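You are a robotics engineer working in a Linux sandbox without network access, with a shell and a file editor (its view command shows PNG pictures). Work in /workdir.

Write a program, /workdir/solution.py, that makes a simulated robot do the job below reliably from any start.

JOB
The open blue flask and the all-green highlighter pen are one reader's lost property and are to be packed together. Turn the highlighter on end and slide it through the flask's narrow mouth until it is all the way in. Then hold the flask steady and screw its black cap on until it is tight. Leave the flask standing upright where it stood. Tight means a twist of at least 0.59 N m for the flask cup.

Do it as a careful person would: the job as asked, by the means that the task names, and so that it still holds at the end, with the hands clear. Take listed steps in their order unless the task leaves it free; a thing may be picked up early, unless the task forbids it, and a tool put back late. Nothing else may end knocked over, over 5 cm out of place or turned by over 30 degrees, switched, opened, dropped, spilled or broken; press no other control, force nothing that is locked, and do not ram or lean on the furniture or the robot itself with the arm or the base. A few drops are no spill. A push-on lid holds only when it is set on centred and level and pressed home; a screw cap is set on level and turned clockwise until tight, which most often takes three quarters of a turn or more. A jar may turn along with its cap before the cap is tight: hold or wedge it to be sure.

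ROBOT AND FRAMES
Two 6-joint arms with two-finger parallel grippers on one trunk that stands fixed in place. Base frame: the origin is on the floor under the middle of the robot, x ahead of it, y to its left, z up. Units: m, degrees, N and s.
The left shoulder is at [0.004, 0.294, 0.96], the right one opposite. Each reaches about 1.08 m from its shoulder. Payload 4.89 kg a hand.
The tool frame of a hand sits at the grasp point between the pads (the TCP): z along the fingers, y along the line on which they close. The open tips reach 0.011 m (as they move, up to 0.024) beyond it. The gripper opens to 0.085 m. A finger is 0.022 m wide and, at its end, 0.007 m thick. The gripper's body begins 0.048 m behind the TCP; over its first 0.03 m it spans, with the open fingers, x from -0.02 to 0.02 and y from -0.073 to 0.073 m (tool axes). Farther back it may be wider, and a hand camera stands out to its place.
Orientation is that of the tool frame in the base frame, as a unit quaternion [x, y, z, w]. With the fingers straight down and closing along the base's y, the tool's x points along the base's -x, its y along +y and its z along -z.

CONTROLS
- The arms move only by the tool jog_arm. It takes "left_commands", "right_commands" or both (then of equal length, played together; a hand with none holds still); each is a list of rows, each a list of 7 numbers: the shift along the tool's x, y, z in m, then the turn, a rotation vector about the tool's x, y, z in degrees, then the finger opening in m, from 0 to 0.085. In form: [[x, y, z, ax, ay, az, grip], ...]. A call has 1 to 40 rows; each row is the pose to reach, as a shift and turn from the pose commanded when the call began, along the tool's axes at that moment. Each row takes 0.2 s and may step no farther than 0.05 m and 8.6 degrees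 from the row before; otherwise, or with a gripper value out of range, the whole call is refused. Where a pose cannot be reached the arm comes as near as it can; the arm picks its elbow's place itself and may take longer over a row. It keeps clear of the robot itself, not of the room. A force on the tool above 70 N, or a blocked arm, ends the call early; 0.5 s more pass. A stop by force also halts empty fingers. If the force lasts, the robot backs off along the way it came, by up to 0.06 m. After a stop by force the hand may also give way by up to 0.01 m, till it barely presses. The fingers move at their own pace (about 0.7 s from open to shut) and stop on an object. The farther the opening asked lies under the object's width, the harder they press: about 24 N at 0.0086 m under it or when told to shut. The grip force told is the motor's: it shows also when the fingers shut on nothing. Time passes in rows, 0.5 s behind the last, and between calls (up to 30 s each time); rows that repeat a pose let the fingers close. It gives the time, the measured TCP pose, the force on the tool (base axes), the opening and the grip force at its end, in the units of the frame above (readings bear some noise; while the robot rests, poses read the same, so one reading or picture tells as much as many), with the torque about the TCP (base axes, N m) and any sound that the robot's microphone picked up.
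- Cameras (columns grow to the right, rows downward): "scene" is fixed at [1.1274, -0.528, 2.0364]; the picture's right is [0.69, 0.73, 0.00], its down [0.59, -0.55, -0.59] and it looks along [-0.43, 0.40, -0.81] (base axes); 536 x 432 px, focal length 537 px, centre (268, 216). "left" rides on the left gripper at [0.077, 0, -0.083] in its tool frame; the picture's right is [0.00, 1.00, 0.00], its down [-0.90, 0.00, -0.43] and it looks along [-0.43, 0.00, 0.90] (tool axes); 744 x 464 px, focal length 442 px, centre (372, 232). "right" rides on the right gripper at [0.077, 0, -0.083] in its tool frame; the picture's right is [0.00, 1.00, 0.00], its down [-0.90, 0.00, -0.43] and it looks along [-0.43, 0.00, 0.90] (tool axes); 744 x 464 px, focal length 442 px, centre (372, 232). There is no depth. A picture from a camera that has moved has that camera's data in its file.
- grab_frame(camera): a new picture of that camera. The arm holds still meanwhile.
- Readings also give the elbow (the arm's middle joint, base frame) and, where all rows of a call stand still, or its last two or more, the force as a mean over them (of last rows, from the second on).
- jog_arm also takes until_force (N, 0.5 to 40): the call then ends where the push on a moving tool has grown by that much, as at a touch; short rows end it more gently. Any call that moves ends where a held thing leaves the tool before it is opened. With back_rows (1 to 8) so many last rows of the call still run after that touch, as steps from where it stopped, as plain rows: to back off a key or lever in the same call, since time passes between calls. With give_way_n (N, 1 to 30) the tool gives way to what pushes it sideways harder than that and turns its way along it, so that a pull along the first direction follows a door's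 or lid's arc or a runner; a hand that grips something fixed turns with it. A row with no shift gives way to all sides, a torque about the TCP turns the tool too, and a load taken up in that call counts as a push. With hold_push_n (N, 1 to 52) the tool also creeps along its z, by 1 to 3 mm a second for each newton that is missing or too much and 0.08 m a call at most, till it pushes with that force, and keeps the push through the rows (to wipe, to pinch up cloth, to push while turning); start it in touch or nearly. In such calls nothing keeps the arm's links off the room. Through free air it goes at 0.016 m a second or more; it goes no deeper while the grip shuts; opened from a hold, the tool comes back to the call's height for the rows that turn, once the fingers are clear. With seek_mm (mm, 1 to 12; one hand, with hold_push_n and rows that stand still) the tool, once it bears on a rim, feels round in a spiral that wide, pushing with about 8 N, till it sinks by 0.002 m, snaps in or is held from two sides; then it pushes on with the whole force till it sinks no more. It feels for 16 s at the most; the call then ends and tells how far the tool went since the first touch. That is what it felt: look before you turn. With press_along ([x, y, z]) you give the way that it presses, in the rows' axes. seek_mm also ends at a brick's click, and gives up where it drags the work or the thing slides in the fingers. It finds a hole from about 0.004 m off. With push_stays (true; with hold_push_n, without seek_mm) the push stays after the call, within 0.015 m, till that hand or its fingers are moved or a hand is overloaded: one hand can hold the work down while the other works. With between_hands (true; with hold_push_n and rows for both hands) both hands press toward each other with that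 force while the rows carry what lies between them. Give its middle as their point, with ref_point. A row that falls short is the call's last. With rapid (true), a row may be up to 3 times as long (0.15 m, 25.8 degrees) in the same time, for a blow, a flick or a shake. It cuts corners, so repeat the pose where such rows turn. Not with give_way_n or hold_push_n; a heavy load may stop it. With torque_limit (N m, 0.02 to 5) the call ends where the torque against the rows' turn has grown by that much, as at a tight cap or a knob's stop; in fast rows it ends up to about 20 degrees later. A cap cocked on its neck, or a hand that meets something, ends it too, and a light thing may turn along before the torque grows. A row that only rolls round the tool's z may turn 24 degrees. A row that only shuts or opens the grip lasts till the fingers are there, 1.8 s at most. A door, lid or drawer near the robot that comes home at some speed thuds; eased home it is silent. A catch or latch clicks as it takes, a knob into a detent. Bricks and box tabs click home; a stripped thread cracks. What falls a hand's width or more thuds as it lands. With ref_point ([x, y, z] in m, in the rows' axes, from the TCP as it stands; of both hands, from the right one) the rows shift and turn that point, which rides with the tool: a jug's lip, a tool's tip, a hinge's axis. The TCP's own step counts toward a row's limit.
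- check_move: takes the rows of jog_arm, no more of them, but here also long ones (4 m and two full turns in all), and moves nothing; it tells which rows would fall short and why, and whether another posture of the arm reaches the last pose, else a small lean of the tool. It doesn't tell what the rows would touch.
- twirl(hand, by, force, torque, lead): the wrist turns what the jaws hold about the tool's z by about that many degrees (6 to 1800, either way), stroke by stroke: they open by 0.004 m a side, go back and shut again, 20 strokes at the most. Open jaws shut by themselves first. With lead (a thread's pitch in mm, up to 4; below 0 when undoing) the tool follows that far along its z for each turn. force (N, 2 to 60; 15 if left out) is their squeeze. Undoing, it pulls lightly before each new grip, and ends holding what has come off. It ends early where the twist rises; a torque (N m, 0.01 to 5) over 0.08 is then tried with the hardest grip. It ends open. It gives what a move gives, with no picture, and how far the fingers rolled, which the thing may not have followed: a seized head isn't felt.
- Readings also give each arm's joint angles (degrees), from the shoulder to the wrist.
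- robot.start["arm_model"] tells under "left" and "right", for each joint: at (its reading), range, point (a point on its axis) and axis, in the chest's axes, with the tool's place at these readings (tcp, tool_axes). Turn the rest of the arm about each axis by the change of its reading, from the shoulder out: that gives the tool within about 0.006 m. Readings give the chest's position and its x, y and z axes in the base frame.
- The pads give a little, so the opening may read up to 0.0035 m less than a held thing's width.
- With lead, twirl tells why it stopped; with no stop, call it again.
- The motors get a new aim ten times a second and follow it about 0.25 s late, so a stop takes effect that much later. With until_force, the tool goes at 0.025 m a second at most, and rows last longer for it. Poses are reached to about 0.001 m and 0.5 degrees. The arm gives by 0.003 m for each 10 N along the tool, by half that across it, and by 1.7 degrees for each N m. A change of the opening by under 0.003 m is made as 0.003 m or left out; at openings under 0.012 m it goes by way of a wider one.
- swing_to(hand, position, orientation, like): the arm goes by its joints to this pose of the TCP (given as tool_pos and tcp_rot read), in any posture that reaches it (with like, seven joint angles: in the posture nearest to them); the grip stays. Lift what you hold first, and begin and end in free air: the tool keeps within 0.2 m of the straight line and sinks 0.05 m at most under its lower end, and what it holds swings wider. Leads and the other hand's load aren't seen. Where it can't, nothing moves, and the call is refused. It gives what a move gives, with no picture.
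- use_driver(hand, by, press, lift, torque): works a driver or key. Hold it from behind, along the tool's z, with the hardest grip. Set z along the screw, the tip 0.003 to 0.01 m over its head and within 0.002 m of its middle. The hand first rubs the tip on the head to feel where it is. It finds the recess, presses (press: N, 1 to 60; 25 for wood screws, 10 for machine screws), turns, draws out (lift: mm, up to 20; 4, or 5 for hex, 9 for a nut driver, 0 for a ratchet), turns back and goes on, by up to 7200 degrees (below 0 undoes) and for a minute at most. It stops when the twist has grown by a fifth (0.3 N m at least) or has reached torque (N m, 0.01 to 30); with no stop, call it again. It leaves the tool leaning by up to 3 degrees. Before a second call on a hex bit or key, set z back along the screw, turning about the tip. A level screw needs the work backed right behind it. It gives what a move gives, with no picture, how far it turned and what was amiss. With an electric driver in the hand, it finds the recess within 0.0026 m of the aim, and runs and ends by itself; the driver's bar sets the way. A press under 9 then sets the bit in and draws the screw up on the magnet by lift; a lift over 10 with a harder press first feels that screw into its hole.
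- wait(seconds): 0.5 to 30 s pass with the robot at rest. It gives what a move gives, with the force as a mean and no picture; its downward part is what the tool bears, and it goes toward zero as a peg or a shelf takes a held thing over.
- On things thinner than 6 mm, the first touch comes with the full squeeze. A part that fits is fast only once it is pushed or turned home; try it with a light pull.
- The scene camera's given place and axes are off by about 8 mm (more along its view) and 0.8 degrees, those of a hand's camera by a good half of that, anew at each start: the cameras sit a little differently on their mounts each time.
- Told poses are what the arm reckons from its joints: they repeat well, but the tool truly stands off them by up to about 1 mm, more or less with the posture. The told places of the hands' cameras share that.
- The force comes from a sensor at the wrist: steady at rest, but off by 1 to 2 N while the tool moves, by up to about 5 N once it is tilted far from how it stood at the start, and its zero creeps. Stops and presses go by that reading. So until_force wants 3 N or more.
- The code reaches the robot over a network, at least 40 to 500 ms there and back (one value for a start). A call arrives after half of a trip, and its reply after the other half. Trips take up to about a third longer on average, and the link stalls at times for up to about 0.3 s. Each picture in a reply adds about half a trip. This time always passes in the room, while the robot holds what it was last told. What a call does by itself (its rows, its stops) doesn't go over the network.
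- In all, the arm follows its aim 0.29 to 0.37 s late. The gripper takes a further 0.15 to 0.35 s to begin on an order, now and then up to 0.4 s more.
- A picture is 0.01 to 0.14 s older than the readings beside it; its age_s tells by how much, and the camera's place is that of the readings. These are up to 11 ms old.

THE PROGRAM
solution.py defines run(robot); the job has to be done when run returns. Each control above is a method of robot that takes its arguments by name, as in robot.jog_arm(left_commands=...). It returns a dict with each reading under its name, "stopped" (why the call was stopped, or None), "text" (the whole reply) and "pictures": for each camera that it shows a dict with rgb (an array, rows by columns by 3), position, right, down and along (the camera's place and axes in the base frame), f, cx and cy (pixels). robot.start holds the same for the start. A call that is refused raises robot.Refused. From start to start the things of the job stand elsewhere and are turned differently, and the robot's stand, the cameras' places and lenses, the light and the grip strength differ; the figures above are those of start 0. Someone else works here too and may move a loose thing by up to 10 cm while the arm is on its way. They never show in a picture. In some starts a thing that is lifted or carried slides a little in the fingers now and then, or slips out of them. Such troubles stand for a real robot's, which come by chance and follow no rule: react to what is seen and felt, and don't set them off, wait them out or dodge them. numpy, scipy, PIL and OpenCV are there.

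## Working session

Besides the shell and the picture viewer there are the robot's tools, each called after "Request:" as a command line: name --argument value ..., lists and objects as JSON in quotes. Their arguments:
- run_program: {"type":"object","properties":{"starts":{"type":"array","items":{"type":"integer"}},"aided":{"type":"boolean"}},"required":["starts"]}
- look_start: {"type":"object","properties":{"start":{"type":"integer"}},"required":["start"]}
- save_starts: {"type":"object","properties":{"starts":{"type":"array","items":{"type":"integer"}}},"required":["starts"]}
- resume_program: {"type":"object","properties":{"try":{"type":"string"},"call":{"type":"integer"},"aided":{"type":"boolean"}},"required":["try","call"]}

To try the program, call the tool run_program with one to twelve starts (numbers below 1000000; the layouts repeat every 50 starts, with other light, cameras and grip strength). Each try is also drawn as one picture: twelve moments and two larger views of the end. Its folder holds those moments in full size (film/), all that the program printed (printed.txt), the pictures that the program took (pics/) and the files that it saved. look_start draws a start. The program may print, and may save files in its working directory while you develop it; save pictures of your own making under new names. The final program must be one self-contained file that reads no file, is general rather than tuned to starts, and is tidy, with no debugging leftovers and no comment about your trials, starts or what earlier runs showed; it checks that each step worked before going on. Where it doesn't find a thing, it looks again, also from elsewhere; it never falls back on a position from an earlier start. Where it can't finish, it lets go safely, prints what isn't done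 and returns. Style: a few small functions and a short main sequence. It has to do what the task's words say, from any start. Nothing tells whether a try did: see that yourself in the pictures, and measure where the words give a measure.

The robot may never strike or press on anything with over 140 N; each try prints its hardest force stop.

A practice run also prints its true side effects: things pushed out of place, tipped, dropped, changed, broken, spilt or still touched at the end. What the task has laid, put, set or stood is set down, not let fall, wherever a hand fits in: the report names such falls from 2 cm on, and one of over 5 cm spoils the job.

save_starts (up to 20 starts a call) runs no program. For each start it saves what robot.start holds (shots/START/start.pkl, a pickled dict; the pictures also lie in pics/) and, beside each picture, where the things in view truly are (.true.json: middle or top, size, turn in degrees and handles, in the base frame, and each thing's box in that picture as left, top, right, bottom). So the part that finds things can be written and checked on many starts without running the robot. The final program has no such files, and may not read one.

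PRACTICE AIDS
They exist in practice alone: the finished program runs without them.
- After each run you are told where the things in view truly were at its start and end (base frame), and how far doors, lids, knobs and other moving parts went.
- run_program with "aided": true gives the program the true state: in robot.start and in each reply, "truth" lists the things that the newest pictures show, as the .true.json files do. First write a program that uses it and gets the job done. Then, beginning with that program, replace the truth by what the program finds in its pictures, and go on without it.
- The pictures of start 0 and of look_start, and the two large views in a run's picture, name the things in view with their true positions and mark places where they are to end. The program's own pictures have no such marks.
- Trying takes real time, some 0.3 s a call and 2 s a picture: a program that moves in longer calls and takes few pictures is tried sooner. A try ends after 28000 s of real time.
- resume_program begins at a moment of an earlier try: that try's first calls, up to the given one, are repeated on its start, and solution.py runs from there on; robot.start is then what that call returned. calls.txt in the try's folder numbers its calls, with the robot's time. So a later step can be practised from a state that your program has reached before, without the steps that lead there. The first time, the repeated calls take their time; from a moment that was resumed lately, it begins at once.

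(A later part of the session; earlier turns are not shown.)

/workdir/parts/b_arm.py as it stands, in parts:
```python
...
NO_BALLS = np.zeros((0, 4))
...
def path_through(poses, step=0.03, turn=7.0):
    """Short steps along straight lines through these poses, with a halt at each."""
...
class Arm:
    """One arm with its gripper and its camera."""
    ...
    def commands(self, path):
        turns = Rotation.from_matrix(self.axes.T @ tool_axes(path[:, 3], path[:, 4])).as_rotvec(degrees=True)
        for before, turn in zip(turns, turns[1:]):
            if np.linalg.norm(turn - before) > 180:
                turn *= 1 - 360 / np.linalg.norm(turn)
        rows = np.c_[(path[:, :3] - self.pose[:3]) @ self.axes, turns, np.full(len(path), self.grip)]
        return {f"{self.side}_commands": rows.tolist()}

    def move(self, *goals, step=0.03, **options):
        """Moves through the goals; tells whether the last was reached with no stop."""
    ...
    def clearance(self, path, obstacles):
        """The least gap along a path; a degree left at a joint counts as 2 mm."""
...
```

```bash
cd /workdir && cat parts/a_sight.py
```

```text
"""Slide the green highlighter into the blue flask, then screw the flask's black cap on tight.

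The left hand carries the highlighter and steadies the flask. The right hand watches the flask and handles the cap.
A hand's pose is (x, y, z, yaw, pitch): pitch 0 points the fingers down, pitch 90 points them level along the yaw.
A thing's place is (x, y, z, yaw, tip): the point under its middle, and how far its top is tipped toward the yaw.
"""
import copy
from collections import namedtuple

import cv2
import numpy as np
from scipy.linalg import block_diag
from scipy.spatial.transform import Rotation

TABLE = 0.75
FLASK_HEIGHT = 0.253
CAP_SLID_ON, CAP_SCREWED_ON = 0.204, 0.199
PEN_RADIUS, PEN_GREEN_LENGTH = 0.0085, 0.111
UP, LEVEL = np.eye(3)[2], np.eye(3)[:2]


class Trouble(Exception):
    """A step did not go as it should."""


def require(condition, complaint):
    if not condition:
        raise Trouble(complaint)


def heading(yaw):
    return np.array([np.cos(np.radians(yaw)), np.sin(np.radians(yaw)), 0.0])


def bearing(vector):
    return np.degrees(np.arctan2(vector[1], vector[0]))


def apart(one, other):
    return np.linalg.norm(one[:2] - other[:2])


def at_height(place, height):
    return np.r_[place[:2], TABLE + height]


def tool_axes(yaw, pitch):
    return Rotation.from_euler("ZY", np.stack([yaw, -pitch], -1), degrees=True).as_matrix() * [-1, 1, -1]


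# ---------------------------------------------------------------- seeing

def rings(*profile):
    """Points on a turned solid, given as (radius, height) pairs."""
    return np.array([radius * heading(yaw) + height * UP for radius, height in profile for yaw in range(0, 360, 4)])


def stack(radius, heights):
    """Balls (x, y, z, radius) on an upright line."""
    return np.array([(0, 0, height, radius) for height in heights])


# A shape has the widths at which the fingers hold it, balls that cover it, and contours. Each contour is a convex
# solid with the mix of red, green and blue that rises on crossing its outline outwards.
Shape = namedtuple("Shape", "name colour widths balls contours")
FLASK = Shape("flask", "blue", (0.068, 0.08),
              np.vstack([stack(0.04, np.arange(0.03, 0.19, 0.03)), stack(0.032, [0.232])]),
              [(rings((0.038, 0.013), (0.038, 0.190), (0.0355, 0.194)), (1, 0, -1)),
               (rings((0.0273, 0.21), (0.0273, 0.2523), (0.0263, 0.2533)), (1, 0, -1)),
               (rings((0.0248, 0.2532)), (-1, 0, 1)),
               (rings((0.0226, 0.2522)), (1, 0, 0))])
CAP = Shape("cap", "black", (0.064, 0.08), stack(0.043, [0.03]),
            [(rings((0.0375, 0.001), (0.0375, 0.011), (0.0342, 0.0583), (0.0327, 0.0618), (0.0292, 0.0636),
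                    (0.015, 0.0655)), (1, 0, -0.5))])
PEN = Shape("highlighter", "green", (0.012, 0.022), stack(0.012, np.linspace(-0.055, 0.055, 5)),
            [(rings((0.0075, -0.0555), (0.0084, -0.053), (0.0084, 0.053), (0.0075, 0.0555)), (1, -2, 1))])
CAPPED_FLASK = FLASK._replace(contours=[FLASK.contours[0], (CAP.contours[0][0] + CAP_SCREWED_ON * UP, (1, 0, -0.5))])
UPTURNED_CAP = CAP._replace(contours=[(CAP.contours[0][0] * [1, 1, -1] + 0.066 * UP, (1, 0, -0.5)),
                                      (rings((0.03, 0.066)), (-0.4, 0, 1))])


def laid(shape, place):
    """The shape tipped over as at a place."""
    if place[4] in (0, 180):
        return UPTURNED_CAP if place[4] else shape
    turn, (points, mix) = Rotation.from_euler("ZY", place[3:], degrees=True), shape.contours[0]
    middle, lift = (points.min(0) + points.max(0)) / 2, points[:, 0].max() * UP
    return shape._replace(balls=np.c_[turn.apply(shape.balls[:, :3] - middle) + lift, shape.balls[:, 3]],
                          contours=[(turn.apply(points - middle) + lift, mix)])


def balls_over(shape, place):
    return laid(shape, place).balls + np.r_[place[:3], 0]


class View:
    """A picture with its camera."""

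    def __init__(self, picture):
        self.rgb = cv2.GaussianBlur(picture["rgb"].astype(np.float32), (0, 0), 1.0)
        self.origin = np.array(picture["position"])
        self.axes = np.array([picture["right"], picture["down"], picture["along"]]).T
        self.focal, self.centre = picture["f"], np.array([picture["cx"], picture["cy"]]) - 0.5

    def remounted(self, change):
        view = copy.copy(self)
        view.origin = self.origin + self.axes @ change[:3]
        view.axes = self.axes @ Rotation.from_rotvec(change[3:]).as_matrix()
        return view

    def project(self, points):
        local = (points - self.origin) @ self.axes
        return self.centre + self.focal * local[:, :2] / np.maximum(local[:, 2:], 0.01)

    def cast(self, pixels, height):
        """Where the rays of these pixels meet a level plane."""
        rays = np.c_[(pixels - self.centre) / self.focal, np.ones(len(pixels))] @ self.axes.T
        return self.origin + rays * (height - self.origin[2]) / np.minimum(rays[:, 2:], -1e-3)

    def mask(self, colour):
        red, green, blue = self.rgb.transpose(2, 0, 1) + 4
        wood = (red > 1.12 * green) & (red > 1.3 * blue) & (green > 0.9 * blue)
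        level = np.median(red[wood]) if wood.any() else 100
        masks = {"wood": wood,
                 "blue": (blue > 1.4 * red) & (blue > 1.25 * green),
                 "green": (green > 1.15 * red) & (green > 1.2 * blue),
                 "black": (red - blue < 0.2 * level) & (np.maximum(red, blue) < 0.8 * level) & (blue < 1.4 * red)}
        return masks[colour].astype(np.uint8)

    def fill(self, pixels):
        hull = cv2.convexHull(np.rint(pixels).astype(np.int32))
        return cv2.fillConvexPoly(np.zeros(self.rgb.shape[:2], np.uint8), hull, 1)

    def wood_round(self, region):
        """The share of table top in a band round a region."""
        band = cv2.dilate(region, np.ones((13, 13))) > cv2.dilate(region, np.ones((5, 5)))
        return self.mask("wood")[band].mean() if band.any() else 0.0


def blobs(mask, least):
    count, labels, stats, _ = cv2.connectedComponentsWithStats(mask)
    return [np.argwhere(labels == k)[:, ::-1] for k in range(1, count) if stats[k, cv2.CC_STAT_AREA] >= least]


def in_workspace(place):
    return 0.12 < place[0] < 1.05 and abs(place[1]) < 0.9


def match_silhouette(view, solid, region, place):
    """Slides a solid over the table till it covers a region best; gives the overlap and the place."""
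    def overlap(at):
        pixels = view.project(solid + at)
        shown = view.fill(pixels)
        cut_off = max(0, cv2.contourArea(cv2.convexHull(pixels.astype(np.float32))) - np.count_nonzero(shown))
        return np.count_nonzero(shown & region) / (np.count_nonzero(shown | region) + 0.3 * cut_off)

    for step in (0.04, 0.02, 0.01, 0.005, 0.002):
        place = max((place + step * np.array([i, j, 0]) for i in (0, -1, 1) for j in (0, -1, 1)), key=overlap)
    return overlap(place), place


def spot_upright(view, shape):
    """Yields (score, place) for each blob that could be the shape standing on the table."""
    solid = np.vstack([points[::3] for points, _ in shape.contours])
    middle = solid[:, 2].max() / 2
    for pixels in blobs(cv2.morphologyEx(view.mask(shape.colour), cv2.MORPH_OPEN, np.ones((3, 3))), 100):
        place = view.cast(pixels.mean(0)[None], TABLE + middle)[0] - middle * UP
        if in_workspace(place):
            overlap, place = match_silhouette(view, solid, view.fill(pixels), place)
            wood = view.wood_round(view.fill(view.project(solid + place)))
            yield overlap * (wood if shape is CAP else 0.7 + 0.3 * wood), np.r_[place, 0, 0]


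def spot_pen(view):
    """Yields (score, place) for each green blob that could be the highlighter lying on the table."""
    gap = int(0.008 * view.focal / (view.origin[2] - TABLE)) // 2 * 2 + 3
    for pixels in blobs(cv2.morphologyEx(view.mask("green"), cv2.MORPH_CLOSE, np.ones((gap, gap))), 25):
        points = view.cast(pixels, TABLE + PEN_RADIUS)
        middle = points.mean(0)
        if in_workspace(middle):
            _, spread, axes = np.linalg.svd(points - middle, full_matrices=False)
            length, width = spread[:2] * np.sqrt(12 / len(points))
            likeness = 1 - 8 * abs(length - PEN_GREEN_LENGTH) - 20 * abs(width - 2 * PEN_RADIUS)
            wood = view.wood_round(view.fill(pixels))
            yield likeness * (0.45 + 0.55 * wood), np.r_[middle[:2], TABLE, bearing(axes[0]), 90]


def spot(views, shape):
    """The rough places of a thing in these views, the likeliest first."""
    found = [hit for view in views for hit in (spot_pen(view) if shape is PEN else spot_upright(view, shape))]
    return [place for score, place in sorted(found, key=lambda hit: -hit[0]) if score > 0.45]


def placed(points, pose):
    return Rotation.from_rotvec(pose[3:6]).apply(points) + pose[:3]


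def outline(view, points, pose):
    """Evenly spread points of a solid that lie on its outline in a view."""
    pixels = view.project(placed(points, pose))
    hull = cv2.convexHull(pixels.astype(np.float32), returnPoints=False)[:, 0]
    hull = np.r_[hull, hull[0]]
    way = np.r_[0, np.cumsum(np.linalg.norm(np.diff(pixels[hull], axis=0), axis=1))]
    stations = np.linspace(0, way[-1], 120, endpoint=False)
    return np.stack([np.interp(stations, way, values) for values in points[hull].T], 1)


def edges(view, contour, pose, span):
    """Looks across a contour's outline for edges; gives the solid's points, their edge pixels and the normals."""
    points = outline(view, contour[0], pose)
    pixels = view.project(placed(points, pose))
    tangents = np.roll(pixels, -1, 0) - np.roll(pixels, 1, 0)
    normals = tangents[:, ::-1] * [1, -1] / (np.linalg.norm(tangents, axis=1, keepdims=True) + 1e-9)
    offsets = np.arange(-span - 1, span + 1.1, 0.25)
    grid = (pixels[:, None] + offsets[:, None] * normals[:, None]).astype(np.float32)
    profiles = cv2.remap(view.rgb @ np.float32(contour[1]), grid, None, cv2.INTER_LINEAR, borderValue=np.nan)
    slopes = np.nan_to_num(profiles[:, 8:] - profiles[:, :-8])
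    peaks = slopes.max(1)
    weights = np.maximum(slopes - 0.8 * peaks[:, None], 1e-9)
    shifts = weights @ offsets[4:-4] / weights.sum(1)
    clear = (peaks > max(4, 0.35 * np.percentile(peaks, 80))) & (np.abs(shifts) < span - 0.5)
    return points[clear], (pixels + shifts[:, None] * normals)[clear], normals[clear]


def misses(views, marks, state):
    """By how many pixels a shape misses the edges that were found, view by view."""
    return [np.concatenate([np.sum((view.remounted(state[6:]).project(placed(points, state)) - pixels) * normals, 1)
                            for points, pixels, normals in found]) for view, found in zip(views, marks)]


def leeway(shifts, turns=(), mount=()):
    """The ways in which a fit may stray: the thing's shifts and turns, and changes of the camera on its mount."""
    return block_diag(np.reshape(shifts, (-1, 3)), np.reshape(turns, (-1, 3)), np.reshape(mount, (-1, 6)))


def fit(views, shape, position, ways, spans=(20, 10, 5, 3)):
    """Fits a shape to its edges; gives its pose, the camera's change and the share of edges met in the worst view."""
    guess = np.r_[position[:3], np.zeros(9)]
    state, strays = guess, np.zeros(len(ways))
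    for span in spans:
        marks = [[edges(view.remounted(state[6:]), contour, state, span) for contour in shape.contours]
                 for view in views]
        for _ in range(4):
            miss, *nudged = (np.concatenate(misses(views, marks, state + 1e-3 * way)) for way in (0, *ways))
            slopes = (np.array(nudged) - miss) / 1e-3
            weighted = slopes / (span ** 2 / 2 + 18 * miss ** 2)
            strays -= np.linalg.solve(weighted @ slopes.T + np.eye(len(ways)), weighted @ miss + strays)
            state = guess + strays @ ways
    met = min(np.sum(np.abs(miss) < 1.2) for miss in misses(views, marks, state))
    return state[:6], state[6:], met / (120 * len(shape.contours))


def refine(view, shape, place):
    """Fits a thing on the table from a rough place; gives the share of edges met and the exact place."""
    ways = leeway(np.diag([0.1, 0.1, 0.005]), 0.3 * UP * (place[4] != 180)) if place[4] else leeway(0.1 * LEVEL)
    pose, _, share = fit([view], laid(shape, place), place, ways)
    return share, np.r_[pose[:2], TABLE, place[3] + np.degrees(pose[5]), place[4]]


def measure(view, shape, *hints):
    """The exact place of a thing in a near view, or None. The cap may lie any way up."""
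    for rough in (*spot([view], shape)[:2], *hints):
        lies = [(0, 0), (0, 180), *((yaw, 90) for yaw in range(0, 360, 30))] if shape is CAP else [rough[3:]]
        share, place = max((refine(view, shape, np.r_[rough[:3], lie]) for lie in lies), key=lambda hit: hit[0])
        note("measure", shape.name, place, share)
        if share > 0.35:
            return place
    return None


def clutter_round(view, shape, place):
    """Balls over whatever hides the table near a thing: low ones for all, columns for what is bulky and behind it."""
    thing = view.fill(view.project(laid(shape, place).contours[0][0] + place[:3]))
    hidden = ((view.mask("wood") | view.mask("blue") | cv2.dilate(thing, np.ones((15, 15)))) == 0).astype(np.uint8)
    low, bulky = (view.cast(step * np.argwhere(cv2.erode(hidden, np.ones((size, size))).T[::step, ::step]), TABLE)
                  for size, step in ((5, 6), (41, 20)))
    balls = [(*foot[:2], TABLE + 0.01, 0.002) for foot in low if apart(foot, place) < 0.08]
    balls += [(*foot[:2], TABLE + height, 0.03) for foot in bulky for height in np.arange(0.03, 0.24, 0.045)
              if apart(foot, place) < 0.35 and foot[0] > place[0] - 0.03]
    return np.reshape(balls, (-1, 4))


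def bare_sites(view, centre, cap):
    """Places round a centre where, but for the cap, the table is bare for a hand's width round."""
    bare = view.mask("wood") | view.fill(view.project(rings((0.052, 0), (0.052, 0.075)) + cap[:3]))
    bare[[0, -1]], bare[:, [0, -1]] = 0, 0
    sites = centre[:3] + np.vstack([np.zeros(3), rings((0.08, 0), (0.16, 0), (0.24, 0))[::5]])
    shares = [bare[view.fill(view.project(rings((0.07, 0)) + site)) > 0] for site in sites]
    return [site for site, share in zip(sites, shares) if share.size and share.mean() > 0.99] or [cap[:3].copy()]
```

```bash
cd /workdir && cat parts/z_dev.py; cat mk.sh fin.sh ev.sh; ls runs | tail -30; sed -n 50,62p runs/035_start303/calls.txt | cut -c1-220
```

```text
import pickle, sys, traceback
np.set_printoptions(precision=4, suppress=True, linewidth=200)
LOG = []
NOTES = open('notes.txt', 'w')
CLOCK = [0, 0]
def note(*a):
    print(f"[{CLOCK[1]}|{CLOCK[0]:.0f}]", *[np.round(x, 4) if isinstance(x, (float, np.floating, np.ndarray)) else x for x in a], file=NOTES, flush=True)
class Spy:
    def __init__(s, robot):
        s.robot, s.start, s.Refused, s.seen, s.rel = robot, robot.start, robot.Refused, {}, {}
        s.last = robot.start
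        s.watch(robot.start)
    def watch(s, r):
        if 'time_s' in r: CLOCK[0] = r['time_s']
        if r.get('stopped'): note('STOP', r['stopped'][:75])
        if r.get('heard'): note('HEARD', r['heard'])
        for t in r.get('truth') or []:
            n = t['name']
            if n not in ('highlighter', 'vacuum flask', 'flask cup', 'marker pen'): continue
            c = np.array(t['centre']); side = 'left' if n == 'highlighter' else 'right'
            st = np.r_[c, t.get('tilt') or 0]
            if f'{side}_tool_pos' in r and n in ('highlighter', 'flask cup'):
                R = Rotation.from_quat(r[f'{side}_tcp_rot']).as_matrix(); rel = R.T @ (c - r[f'{side}_tool_pos'])
                if np.linalg.norm(rel) < 0.07 and 0.008 < r[f'{side}_width'] < (0.022 if side == 'left' else 0.079):
                    if n not in s.rel or np.abs(rel - s.rel[n]).max() > 0.0016:
                        note('  T held', n, rel * 1000, 'tilt', t.get('tilt'), 'pitch', round(np.degrees(np.arctan2(-R[2, 0], -R[2, 2])), 1), 'z', c[2]); s.rel[n] = rel
                    s.seen[n] = st
                    continue
                s.rel.pop(n, None)
            if n not in s.seen or np.abs(st - s.seen[n])[:3].max() > 0.0015 or abs(st[3] - s.seen[n][3]) > 1.5:
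                note('  T', 'MOVED' if n in s.seen else 'at', n, c, 'yaw', t.get('yaw'), 'tilt', t.get('tilt'), *(['from', s.seen[n][:3], 'L', r.get('left_tool_pos'), 'R', r.get('right_tool_pos')] if n in s.seen else [])); s.seen[n] = st
    def __getattr__(s, name):
        def call(**kw):
            CLOCK[1] += 1
            r = getattr(s.robot, name)(**kw)
            if name == 'check_move':
                bad = [k for k in r if 'fall short' in k]
                if bad: note('check_move no:', str(r[bad[0]])[:170])
                return r
            s.watch(r)
            if name == 'grab_frame':
                fr = [f.name for f in traceback.extract_stack()[:-1] if f.name not in ('look', 'run', 'inner', '<module>') and f.name[0]!='_'][-3:]
                LOG.append(dict(tag=f'{CLOCK[1]} ' + '/'.join(fr), cam=kw['camera'], pic=r['pictures'][kw['camera']], truth=r.get('truth'),
                                reply={k: v for k, v in s.last.items() if k not in ('pictures', 'arm_model')}, mount=JOB[0].right.mount.copy() if JOB else None))
            else: s.last = r
            return r
        return call
JOB = []
_init = Job.__init__
def _spy_init(self, robot):
    _init(self, robot); JOB[:] = [self]
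Job.__init__ = _spy_init
_go = Arm.go
def _spy_go(self, *a, **k):
    p = _go(self, *a, **k); note('go', self.side, traceback.extract_stack()[-3].name, np.round(p[0], 3)); return p
Arm.go = _spy_go
inner = run
_T = Trouble.__init__
def _spy_T(self, *a):
    _T(self, *a); note('TROUBLE', *a)
Trouble.__init__ = _spy_T
def run(robot):
    try:
        inner(Spy(robot))
    finally:
        pickle.dump(LOG, open('log.pkl', 'wb'))
cd /workdir; cat parts/a_sight.py parts/b_arm.py parts/c_job.py parts/z_dev.py > solution.py; for a in "$@"; do echo "$a" >> solution.py; done; python -c "import ast;ast.parse(open('solution.py').read())"
cd /workdir; cat parts/a_sight.py parts/b_arm.py parts/c_job.py | grep -v '^ *note(' > solution.py; python -c "import ast;ast.parse(open('solution.py').read())"; awk 'length>120{print FILENAME": "FNR": "length}' solution.py; wc solution.py
for r in "$@"; do echo == $r; grep -E "grasp cap|left the tool|blocked|TROUBLE|measure cap|go right (turn_cap|approach)|cap_is_on" runs/$r/notes.txt | cut -c1-105 | sed 's/  */ /g' | head -${N:-30}; done
033_start132
033_start133
033_start134
033_start136
033_start139
033_start140
034_start214
034_start215
034_start220
034_start222
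034_start241
034_start242
034_start243
034_start244
034_start246
034_start247
034_start248
034_start249
035_start246
035_start247
035_start300
035_start301
035_start303
035_start305
035_start306
035_start309
035_start311
035_start313
035_start320
035_start324
50 110.5 s jog_arm
51 110.8 s check_move
52 113.9 s jog_arm
53 114.1 s grab_frame
54 114.5 s check_move
55 118.3 s jog_arm
56 118.5 s grab_frame
57 121.3 s jog_arm
58 121.6 s check_move
59 126.7 s jog_arm
60 128.7 s jog_arm
61 131.0 s jog_arm
62 131.2 s check_move
```

```bash
cd /workdir && grep -v " turn " runs/035_start303/notes.txt | grep -v check_move | sed -n 1,60p | cut -c1-200; ls runs/035_start303 runs/035_start303/pics | head -60
```

```text
[0|0]   T at highlighter [0.417 0.374 0.758] yaw 81.0 tilt 0
[0|0]   T at vacuum flask [ 0.379 -0.081  0.876] yaw 34.0 tilt 0
[2|6] go left park [0.42 0.5  1.18 0.   0.  ]
[4|10] go right look_for [ 0.31  -0.141  1.232 48.18   0.   ]
[5|10] measure flask [ 0.3772 -0.0756  0.75    0.      0.    ] 0.6
[7|16]   T at marker pen [0.35  0.057 0.759] yaw -90.0 tilt 0
[7|16] go right calibrate [  0.366   0.018   1.105 167.351   0.   ]
[10|22]   T at flask cup [ 0.32  -0.3    0.783] yaw -90.0 tilt 0
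[10|22] go right calibrate [ 0.412 -0.038  1.128 47.351  0.   ]
[13|28] go right calibrate [  0.471  -0.079   1.105 -72.649   0.   ]
[14|28] calibrate [ 0.379 -0.08   0.75 ] [-0.0007  0.001   0.0056  0.007  -0.0106 -0.0019] 0.7229
[16|34] go right park [ 0.42 -0.5   1.18  0.    0.  ]
[18|38] go left look_for [ 0.329  0.393  1.109 -5.705  0.   ]
[19|38] measure highlighter [  0.4138   0.3788   0.75   -99.6126  90.    ] 0.875
[23|48] go left approach [  0.42    0.414   0.876  80.387 -20.   ]
[24|48] measure highlighter [  0.4165   0.3729   0.75   -99.4816  90.    ] 0.9083
[26|54] unmoved highlighter 0.6333 [-0.      0.0018  0.      0.1862  0.    ]
[27|58]   T held highlighter [-0.5967  0.4116 19.5501] tilt 0 pitch -19.8 z 0.759
[27|58] grasp highlighter 0.0156
[30|65] go right face_flask [ 0.379 -0.284  1.2   90.    30.   ]
[32|70]   T held highlighter [-0.2254 -0.4821 22.9333] tilt 33 pitch 14.0 z 1.089
[33|72] STOP stopped in row 6 (left hand): the held thing left the tool; the commanded p
[33|72] HEARD thud, thud
[33|72]   T MOVED highlighter [0.553 0.156 0.76 ] yaw -1.0 tilt 70 from [0.404 0.216 1.089] L [0.3893, 0.1209, 1.1166] R [0.3783, -0.2848, 1.2001]
[33|72] TROUBLE stopped in row 6 (left hand): the held thing left the tool
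[34|74]   T MOVED highlighter [0.553 0.156 0.758] yaw -1.0 tilt 72 from [0.553 0.156 0.76 ] L [0.3893, 0.1209, 1.1166] R [0.3782, -0.2848, 1.2001]
[37|81] go right park [ 0.42 -0.5   1.18  0.    0.  ]
[44|98] go left park [0.42 0.5  1.18 0.   0.  ]
[47|105] go right look_for [ 0.322 -0.141  1.232 46.822  0.   ]
[48|105] measure flask [ 0.3791 -0.0798  0.75    0.      0.    ] 0.7562
[50|110] go right park [ 0.42 -0.5   1.18  0.    0.  ]
[52|114] go left look_for [  0.346   0.418   1.109 -32.524   0.   ]
[53|114] measure highlighter [ 0.5593  0.154   0.75   -2.4515 90.    ] 0.825
[55|118] go left look_for [  0.509   0.221   1.109 -53.047   0.   ]
[56|118] measure highlighter [ 0.5536  0.1596  0.75   -1.4291 90.    ] 0.9417
[59|127] TROUBLE the left hand fell short of its goal
[63|134] go right park [ 0.42 -0.5   1.18  0.    0.  ]
[69|147] go left park [0.42 0.5  1.18 0.   0.  ]
[72|155] go right look_for [ 0.301 -0.111  1.232 21.835  0.   ]
[73|155] measure flask [ 0.3792 -0.0801  0.75    0.      0.    ] 0.775
[75|161] go right park [ 0.42 -0.5   1.18  0.    0.  ]
[77|165] go left look_for [ 0.47   0.164  1.109 -2.815  0.   ]
[78|165] measure highlighter [ 0.5541  0.1558  0.75   -1.4121 90.    ] 0.975
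[81|173] TROUBLE the left hand fell short of its goal
[85|180] go right park [ 0.42 -0.5   1.18  0.    0.  ]
[91|194] go left park [0.42 0.5  1.18 0.   0.  ]
[94|201] go right look_for [ 0.353 -0.16   1.232 71.801  0.   ]
[95|201] measure flask [ 0.3792 -0.0797  0.75    0.      0.    ] 0.7604
[97|206] go right park [ 0.42 -0.5   1.18  0.    0.  ]
[99|211] go left look_for [  0.537   0.238   1.109 -78.138   0.   ]
[100|211] measure highlighter [ 0.5541  0.1603  0.75   -1.4739 90.    ] 0.9167
[104|221] TROUBLE the left hand fell short of its goal
[108|228] go right park [ 0.42 -0.5   1.18  0.    0.  ]
[114|242] go left park [0.42 0.5  1.18 0.   0.  ]
[117|250] go right look_for [ 0.296 -0.075  1.232 -3.162  0.   ]
[118|250] measure flask [ 0.3793 -0.0803  0.75    0.      0.    ] 0.7625
[120|255] go right park [ 0.42 -0.5   1.18  0.    0.  ]
[122|260] go left look_for [  0.48    0.199   1.109 -27.728   0.   ]
[123|260] measure highlighter [ 0.5543  0.1573  0.75   -1.4648 90.    ] 0.9583
[126|268] TROUBLE the left hand fell short of its goal
runs/035_start303:
calls.txt
film
film.png
log.pkl
notes.txt
pics
printed.txt
solution.py

runs/035_start303/pics:
000_left.json
000_left.png
000_right.json
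000_right.png
000_scene.json
000_scene.png
006_right.json
006_right.png
010_right.json
010_right.png
014_right.json
014_right.png
018_right.json
018_right.png
024_left.json
024_left.png
031_left.json
031_left.png
034_left.json
034_left.png
063_right.json
063_right.png
070_left.json
070_left.png
073_left.json
073_left.png
095_right.json
095_right.png
101_left.json
101_left.png
121_right.json
121_right.png
127_left.json
127_left.png
148_right.json
148_right.png
153_left.json
153_left.png
173_right.json
173_right.png
178_left.json
178_left.png
197_right.json
197_right.png
203_left.json
203_left.png
221_right.json
221_right.png
```

```bash
cd /workdir && cat > solution.py <<'EOF'
import numpy as np
def run(robot):
    r = robot.start
    print(r['text'][:2500])
EOF
```

```text
(no output)
```

Request:
resume_program --try "035_start303" --call 59

```text
start 303: the program ran to its end; ended at 127 s after 0 calls; force stops 0; side effects: fanned is still touched; picture: runs/036_start303/film.png
truly, at the start (base frame, m): highlighter middle [0.417, 0.374, 0.758], turned 81.0 degrees; vacuum flask middle [0.379, -0.081, 0.876], turned 34.0 degrees
truly, at the end (base frame, m): highlighter middle [0.553, 0.156, 0.758], turned -1.0 degrees; vacuum flask middle [0.379, -0.081, 0.876], turned 34.0 degrees; fanned book middle [0.73, 0.138, 0.854], turned -71.0 degrees; toppled book middle [0.768, 0.326, 0.765], turned -174.0 degrees; marker pen middle [0.35, 0.057, 0.759], turned -90.0 degrees; fanned book middle [0.87, -0.07, 0.855], turned -32.0 degrees; fanned book middle [0.979, 0.121, 0.86], turned -93.0 degrees; fanned book middle [0.76, -0.202, 0.865], turned -53.0 degrees; fanned book middle [0.917, 0.483, 0.849], turned -65.0 degrees
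time_s: 126.7
left_tool_pos: [0.5937, 0.1595, 0.8881]
left_tcp_rot: [0.012, 0.99, 0.007, -0.142]
left_wrist_force: [3.2, 0.8, 28.2]
left_mean force: [2.44, 0.96, 26.77]
left_ft_torque: [0.25, -1.86, -0.01]
left_width: 0.0459
left_finger_force: 0.1
left_joint angles: [12.0, 28.5, 0.0, 89.8, 102.1, 87.6, 10.2]
left_elbow: [0.2569, 0.3708, 1.333]
right_tool_pos: [0.4172, -0.5004, 1.1793]
right_tcp_rot: [0.002, 1.0, 0.003, -0.003]
right_wrist_force: [-0.1, 0.3, 0.3]
right_mean force: [0.17, 0.19, 0.14]
right_ft_torque: [-0.04, -0.03, 0.0]
right_width: 0.0853
right_finger_force: 0.2
right_joint angles: [-34.1, -19.8, 0.0, 100.7, 80.5, 89.9, -33.9]
right_elbow: [-0.055, -0.3332, 1.36]
left joints allow a turn about the tool's z of: [180.0, -160.0]
chest position: [-0.0006, -0.0003, 0.96]
chest axes: [[1.0, 0.0, 0.0005], [0.0, 1.0, 0.0001], [-0.0005, -0.0001, 1.0]]
```

```bash
cd /workdir && sh mk.sh && ls runs/036_start303 runs/036_start303/film
```

```text
runs/036_start303:
calls.txt
film
film.png
printed.txt
solution.py

runs/036_start303/film:
00_0s.png
01_16s.png
02_22s.png
03_34s.png
04_48s.png
05_60s.png
06_65s.png
07_81s.png
08_93s.png
09_106s.png
10_114s.png
11_127s.png
```

View /workdir/runs/036_start303/film.png

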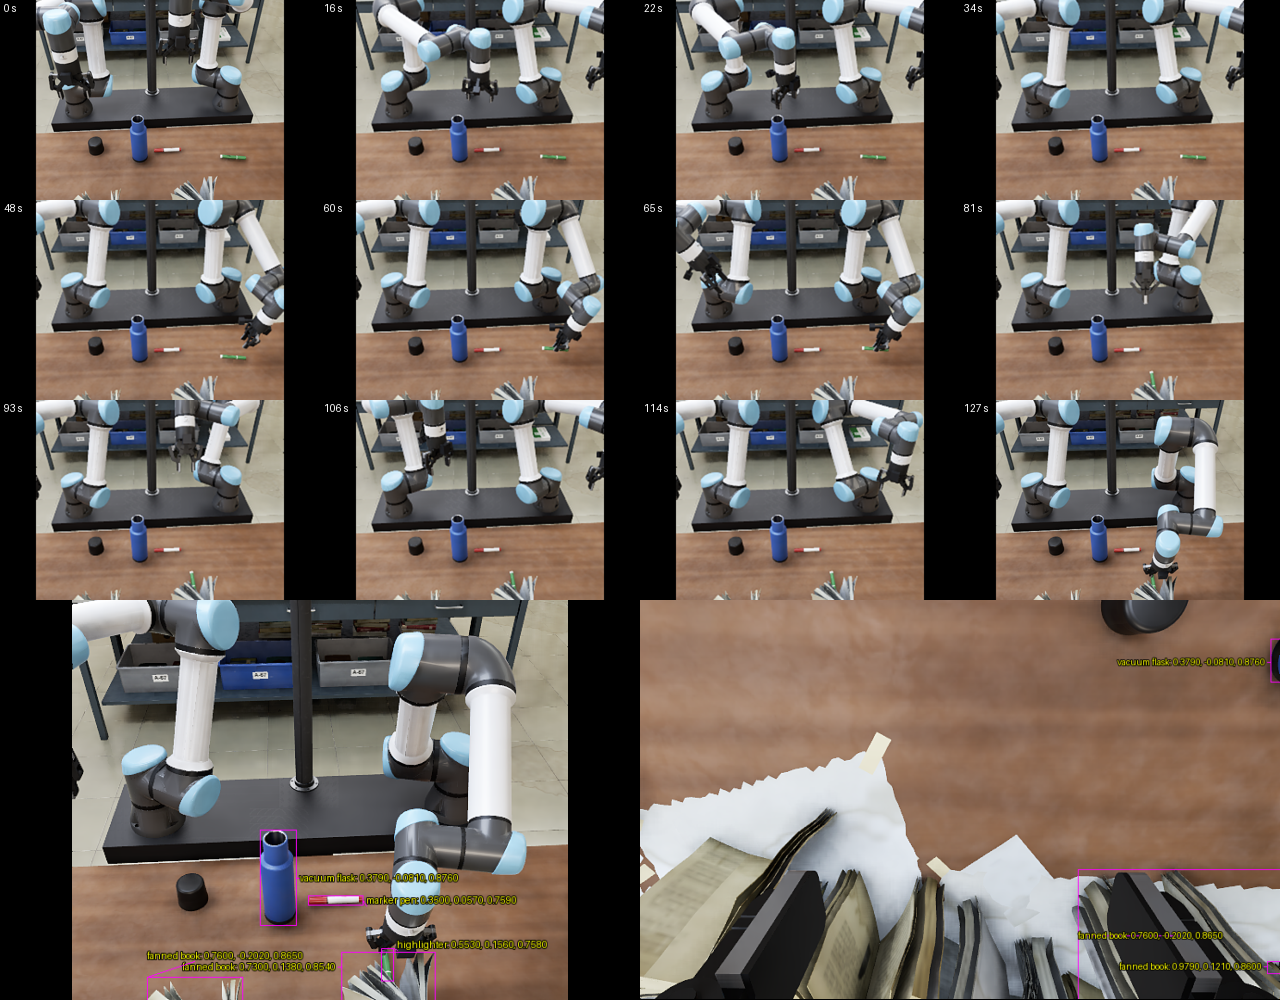

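View /workdir/runs/035_start303/pics/073_left.png

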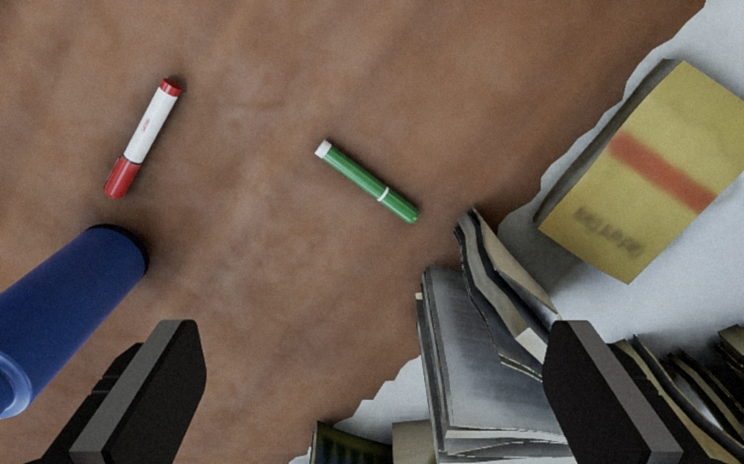

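```bash
cd /workdir && cat tplan.py | head -120
```

```text
# kinematic dry run of the whole Job over all layouts, with perfect sight
import sys,pickle,time,kin,traceback,numpy as np
from multiprocessing import Pool
def note(*a): pass
exec(''.join(open(f'parts/{p}.py').read() for p in ('a_sight','b_arm','c_job')))
np.set_printoptions(precision=2,suppress=True,linewidth=220)
caps=pickle.load(open('caps.pkl','rb'))
class Fake:
    Refused=KeyboardInterrupt
    def __init__(s,d): s.start=dict(d,pictures={})
Arm.allowed=lambda s,p: True
W={}
def mv(s,*g,**k):
    path=path_through([s.pose,*g]); c=s.clearance(path,W['arms'][s.side=='left'].balls())
    if c<0: W['out']+=f' !move{c*1000:.0f}@{traceback.extract_stack()[-2].name}/{traceback.extract_stack()[-3].name}'; W['bad']=1
    s.last=len(g); s.pose=np.array(g[-1],float); s.axes=tool_axes(*s.pose[3:])
    j=s.posture(s.pose[None])[0][0]; s.reply[f'{s.side}_joint angles']=np.r_[j[:2],0,j[2:]]; return True
Arm.move=mv
Arm.set_grip=lambda s,o: (setattr(s,'grip',o),s.reply.__setitem__(f'{s.side}_width',max(o,0.017 if s.side=='left' and s.pose[4]<0 else 0.074 if o==0 else 0)),1)[-1]
Arm.check_holds=lambda s,sh: None
class V: pass
spot=lambda *a: []
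def bare_sites(v,place,cap):
    sp=[place[:3]] + [place[:3] + far * heading(yaw) for far in (0.08, 0.16, 0.24) for yaw in range(0, 360, 20)]
    return [q for q in sp if W['edge']+0.07<q[0]<W['edge']+0.3 and abs(q[0]-place[0])<0.17 and apart(q,W['flask'])>0.13] or sp[:1]
Job.cap_is_on=lambda s,h: ([s.face_flask(y) for y in (60,15,105)],True)[1]
Arm.look=lambda s: V()
measure=lambda v,sh,*h: W[sh.name].copy()
refine=lambda v,sh,p: (1,p)
clutter_round=lambda *a: NO_BALLS
fit=lambda views,sh,pos,*a: (np.r_[pos[:3],0,0,0],np.zeros(6),1)
Job.screw_stroke=lambda s: (s.regrip_cap(),s.right.move(s.right.pose-[0,0,0,300,0]),True)[-1]
_go=Arm.go
def go(A,options,obs,w,cl):
    tag=[f.name for f in traceback.extract_stack() if f.name not in('go','approach','grasp','pick_up','over_flask','find','face_flask')][-1]
    try: p=_go(A,options,obs,w,cl)
    except Trouble: W['out']+=f' {tag}(FAIL)'; W['bad']=1; raise
    room=A.clearance(path_through([p[0],*p]),w)
    if room<0.012 and 'G' in who: W['bad']=1
    if tag not in('park','look_for','calibrate','watch_flask') or room<0.015: W['out']+=f' {tag[:8]}({p[0][3]-A.outward(p[0]):.0f},{p[0][4]:.0f}'+(f',gap{room*1000:.0f}' if room<0.025 else '')+(',hub' if A.last==4 else '')+')'
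    return p
Arm.go=go
mag=float(sys.argv[2]); who=sys.argv[3] if len(sys.argv)>3 else 'PC'
def one(s):
    rng=np.random.default_rng(int(sys.argv[1])*100+s)
    d,th=kin.layout(s); F=np.r_[th['vacuum flask']['centre'][:2],TABLE,0,0]; P=np.r_[th['highlighter']['centre'][:2],TABLE,th['highlighter']['yaw'],90]; C=np.r_[caps[s][:3],0,0]; home=C[:3].copy()
    edge=max(min(C[0]-0.14,F[0]-0.045),0.16)
    W['edge']=edge
    for n,X in (('F',F),('P',P),('C',C)):
        for _ in range(100 if mag and n in who else 0):
            Y=X[:3]+mag*heading(rng.uniform(0,360))
            if edge+0.36>Y[0]>min(edge+0.05,X[0]) and all(apart(Y,Z)>0.1 for Z in (F,P,C) if Z is not X): X[:3]=Y; break
    if mag: P[3]=rng.uniform(-180,180)
    if 'S' in who: C[3:]=rng.uniform(0,360),90
    if 'U' in who: C[4]=180
    W.update(flask=F,highlighter=P,cap=C,g=0,bad=0,out=f'{s:2d} F{F[:2]}')
    d['heard']='thud'; job=Job(Fake(d)); job.places={k:W[k].copy() for k in('flask','cap','highlighter')}
    job.cap_home=home; job.veer=int(__import__('os').environ.get('V',0))
    W['arms']=[job.left,job.right]; rel=job.release
    def release(arm):
        if arm is job.right and len(arm.load) and W['cap'][4]:
            c=W['cap']; y0,p0=arm.taken_at[3:]; turn=arm.pose[4]-p0; c[:2]=arm.pose[:2]
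            if abs(turn)<5: c[3]+=arm.pose[3]-y0
            else: c[3:]=(arm.pose[3]+(0 if turn>0 else 180),90) if c[4]==180 else (0,0)
        rel(arm)
    job.release=release
    try:
        for st in (job.get_bearings,job.pack_pen,job.cap_flask,job.screw_cap): st()
    except Trouble as t: W['out']+=f' {t} P{P[[0,1,3]]} C{C[[0,1,3,4]]}'
    return W['bad'],W['out']
with Pool(4) as p:
    for bad,out in p.map(one,[int(a) for a in sys.argv[4:]] or range(50)):
        if bad or 'A' in who: print(out[:17],out[17:][-170:])
```

```bash
cd /workdir && grep -v " turn " runs/035_start320/notes.txt | grep -v "check_move" | sed -n 18,90p | cut -c1-170; grep check_move runs/035_start320/notes.txt | cut -c1-190 | awk 'NR%15==1' | head
```

```text
[24|53]   T MOVED highlighter [0.44  0.527 0.758] yaw 35.0 tilt 18 from [0.417 0.463 0.758] L [0.4228, 0.4725, 0.7887] R [0.4204, -0.4996, 1.1794]
[26|54] unmoved highlighter 0.0 [0. 0. 0. 0. 0.]
[26|54] TROUBLE the highlighter has been moved
[30|62] go right park [ 0.42 -0.5   1.18  0.    0.  ]
[35|73] go left park [0.42 0.5  1.18 0.   0.  ]
[38|81] go right look_for [ 0.183 -0.16   1.232 64.724  0.   ]
[39|81] measure flask [ 0.2186 -0.0848  0.75    0.      0.    ] 0.7396
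[41|87] go right park [ 0.42 -0.5   1.18  0.    0.  ]
[43|90] go left look_for [  0.334   0.491   1.109 -17.589   0.   ]
[44|90] measure highlighter [ 0.4445  0.5369  0.75   35.194  90.    ] 0.975
[46|93] go left look_for [ 0.362  0.549  1.109 -8.086  0.   ]
[47|93] measure highlighter [ 0.4423  0.5349  0.75   35.1996 90.    ] 0.95
[50|102] go left approach [  0.472   0.556   0.876  35.2   -20.   ]
[51|102] measure highlighter [ 0.4365  0.5294  0.75   35.0985 90.    ] 0.9083
[53|108] unmoved highlighter 0.625 [ 0.0008  0.0006  0.     -0.0825  0.    ]
[54|111]   T held highlighter [-1.4406 -0.0496 19.695 ] tilt 10 pitch -20.0 z 0.759
[54|111] grasp highlighter 0.016
[55|113] STOP stopped in row 5 (left hand): the held thing left the tool; the commanded p
[55|113]   T MOVED highlighter [0.436 0.525 0.758] yaw 36.0 tilt 18 from [0.438 0.53  0.759] L [0.4422, 0.5332, 0.832] R [0.4199, -0.499, 1.1793]
[55|113] TROUBLE stopped in row 5 (left hand): the held thing left the tool
[59|120] go right park [ 0.42 -0.5   1.18  0.    0.  ]
[66|136] go left park [0.42 0.5  1.18 0.   0.  ]
[69|145] go right look_for [ 0.154 -0.138  1.232 39.682  0.   ]
[70|145] measure flask [ 0.2189 -0.085   0.75    0.      0.    ] 0.7062
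[72|151] go right park [ 0.42 -0.5   1.18  0.    0.  ]
[74|155] go left look_for [ 0.374  0.474  1.109 41.206  0.   ]
[75|155] measure highlighter [ 0.4343  0.5307  0.75   36.1307 90.    ] 0.975
[78|162] go left approach [  0.463   0.552   0.876  36.131 -20.   ]
[79|162] measure highlighter [ 0.4319  0.5278  0.75   36.0976 90.    ] 0.9083
[81|169] unmoved highlighter 0.6333 [ 0.0009  0.0005  0.     -0.0985  0.    ]
[82|172]   T held highlighter [-0.6255 -0.3632 19.9132] tilt 1 pitch -20.2 z 0.759
[82|172] grasp highlighter 0.0156
[85|180] go right face_flask [  0.305  -0.27    1.2   115.     30.   ]
[88|190]   T held highlighter [ 1.2606 -0.3378 24.2377] tilt 89 pitch 69.9 z 1.118
[88|190] go left approach [  0.213  -0.066   1.128 -72.539  69.777]
[89|190] measure flask [ 0.2185 -0.0847  0.75    0.      0.    ] 0.6146
[90|190] hang [-0.0893 -1.264   1.4795] [1.8682 0.5863 0.    ] 0.875
[93|197] unmoved flask 0.6104 [-0.      0.0002  0.      0.      0.    ]
[94|200] HEARD thud
[94|200]   T MOVED highlighter [ 0.22  -0.087  0.819] yaw -58.0 tilt 89 from [ 0.22  -0.087  1.016] L [0.2131, -0.0654, 1.0261] R [0.3043, -0.2707, 1.2001]
[99|212] go left park [0.42 0.5  1.18 0.   0.  ]
[103|221] go right look_for [ 0.248 -0.331  1.139 25.308  0.   ]
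[104|221] measure cap [ 0.321  -0.3001  0.75    0.      0.    ] 0.9417
[106|226] go right face_flask [-0.029 -0.147  1.172 60.    30.   ]
[107|226] measure flask [ 0.2205 -0.0843  0.75    0.      0.    ] 0.6021
[111|237] go left approach [   0.262   -0.005    0.911 -117.34    70.   ]
[112|237] measure flask [ 0.2206 -0.0843  0.75    0.      0.    ] 0.5896
[114|243] unmoved flask 0.5917 [-0.0001 -0.      0.      0.      0.    ]
[115|246] grasp flask 0.0732
[141|248] TROUBLE the right hand finds no clear way
[147|259] TROUBLE the right hand finds no clear way
[152|274] go left park [0.42 0.5  1.18 0.   0.  ]
[162|281] go right look_for [ 0.031 -0.151  1.182 19.432 20.   ]
[163|281] measure flask [ 0.2202 -0.0853  0.75    0.      0.    ] 0.6146
[188|281] TROUBLE the right hand finds no clear way
[194|292] TROUBLE the right hand finds no clear way
[198|301] go left park [0.42 0.5  1.18 0.   0.  ]
[205|307] go right look_for [ 0.065 -0.213  1.182 39.425 20.   ]
[206|307] measure flask [ 0.2197 -0.0851  0.75    0.      0.    ] 0.6188
[231|307] TROUBLE the right hand finds no clear way
[237|318] TROUBLE the right hand finds no clear way
[241|327] go left park [0.42 0.5  1.18 0.   0.  ]
[248|333] go right look_for [ 0.076 -0.226  1.182 44.502 20.   ]
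[249|333] measure flask [ 0.2198 -0.0845  0.75    0.      0.    ] 0.6292
[265|343] go right look_for [  0.281  -0.281   1.146 154.67  -20.   ]
[266|343] measure cap [ 0.3211 -0.2996  0.75    0.      0.    ] 1.0
[268|349] go right face_flask [-0.032 -0.125  1.172 55.    30.   ]
[269|349] measure flask [ 0.2203 -0.0843  0.75    0.      0.    ] 0.5854
[273|360] go left approach [   0.261   -0.005    0.911 -117.37    70.   ]
[274|360] measure flask [ 0.2202 -0.0843  0.75    0.      0.    ] 0.5771
[276|366] unmoved flask 0.5833 [-0.      0.0001  0.      0.      0.    ]
[277|369] grasp flask 0.0732
[281|379] go right approach [  0.337  -0.292   0.89   24.754 -10.   ]
[117|248] check_move no: row 7, 8, 9, 10, 11, 12, 13, 14, 15, 16, 17, 18, 19, 20, 21, 22, 23, 24, 25, 26, 27, 28, 29, 30, 31, 32, 33 (row 7: the arm would meet the robot's body; short by 0.0
[132|248] check_move no: row 9, 10, 11, 12, 13, 14, 15, 16, 17, 18, 19, 20, 21, 22, 23, 24, 25, 26, 27, 28, 29, 30, 31, 32, 33, 34, 35, 36, 37, 38, 39, 40 (row 9: the arm would meet the robo
[155|276] check_move no: row 6, 7, 8, 9, 10, 11, 12, 13, 14, 15 (row 6: the arm would meet the robot's body; short by 0.019 m and 5.0 degrees; another posture of the arm reaches the last pos
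[173|281] check_move no: row 3, 4, 5, 6, 7, 8, 9, 10, 11, 12, 13, 14, 15, 16, 17, 18, 19, 20 (row 3: the arm would meet the robot's body; short by 0.028 m and 3.0 degrees; another posture of
[188|281] check_move no: row 3, 4, 5, 6, 7, 8, 9, 10, 11, 12, 13, 14, 15, 16, 17, 18, 19, 20, 21, 22, 23, 24, 25, 26, 27, 28, 29, 30, 31, 32, 33, 34, 35, 36, 37, 38, 39, 40 (row 3: the arm w
[213|307] check_move no: row 5, 6, 7, 8, 9, 10, 11, 12, 13, 14, 15, 16, 17, 18, 19, 20, 21, 22, 23, 24, 25, 26, 27, 28, 29, 30, 31, 32 (row 5: the arm would meet the robot's body; short by 0
[228|307] check_move no: row 5, 6, 7, 8, 9, 10, 11, 12, 13, 14, 15, 16, 17, 18, 19, 20, 21, 22, 23, 24, 25, 26, 27, 28, 29, 30, 31, 32, 33, 34, 35 (row 5: the arm would meet the robot's body
[253|333] check_move no: row 8, 9, 10, 11, 12, 13, 14, 15, 16, 17 (row 8: the arm would meet the robot's body; short by 0.009 m and 6.0 degrees; another posture of the arm reaches the last p
```

```bash
cd /workdir && cat parts/a_sight.py parts/b_arm.py > solution.py && cat >> solution.py <<'EOF'

import pickle, re
def note(*a): pass
def run(robot):
    L, R = Arm(robot, "left"), Arm(robot, "right")
    L.move(np.r_[0.42, 0.6, 1.18, 0, 0])
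    rng = np.random.default_rng(1); out = []
    for start in ([0.48, -0.3, 1.2, 15, 0], [0.2, -0.2, 1.2, 70, 30], [0.35, -0.3, 1.0, 20, 0]):
        R.move(np.array(start, float)); n = 0
        while n < 130:
            goal = np.r_[rng.uniform(-0.1, 0.45), rng.uniform(-0.5, 0.05), rng.uniform(0.85, 1.3), rng.uniform(-120, 200), rng.uniform(-45, 50)]
            path = path_through([R.pose, goal], 0.015, 4)
            path = path[np.linspace(0, len(path) - 1, min(len(path), 40)).astype(int)]
            ok = [R.clearance(path[:k + 1], NO_BALLS) > -0.01 for k in range(len(path))]
            path = path[:sum(ok)]
            if len(path) < 5: continue
            n += 1
            r = robot.check_move(**R.commands(path))
            bad = r.get("right hand would fall short")
            out.append((path, bad))
    pickle.dump(out, open("probe.pkl", "wb"))
EOF
```

```text
(no output)
```

Request:
run_program --starts '[3]'

```text
start 3: the program ran to its end; ended at 114 s after 394 calls; force stops 0; side effects: none; picture: runs/037_start3/film.png
truly, at the start (base frame, m): highlighter middle [0.417, 0.374, 0.758], turned 81.0 degrees; vacuum flask middle [0.379, -0.081, 0.876], turned 34.0 degrees
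truly, at the end (base frame, m): highlighter middle [0.417, 0.374, 0.758], turned 81.0 degrees; vacuum flask middle [0.379, -0.081, 0.876], turned 34.0 degrees; flask cup middle [0.32, -0.3, 0.783], turned -90.0 degrees; marker pen middle [0.35, 0.057, 0.759], turned -90.0 degrees; fanned book middle [0.76, -0.202, 0.865], turned -53.0 degrees
```

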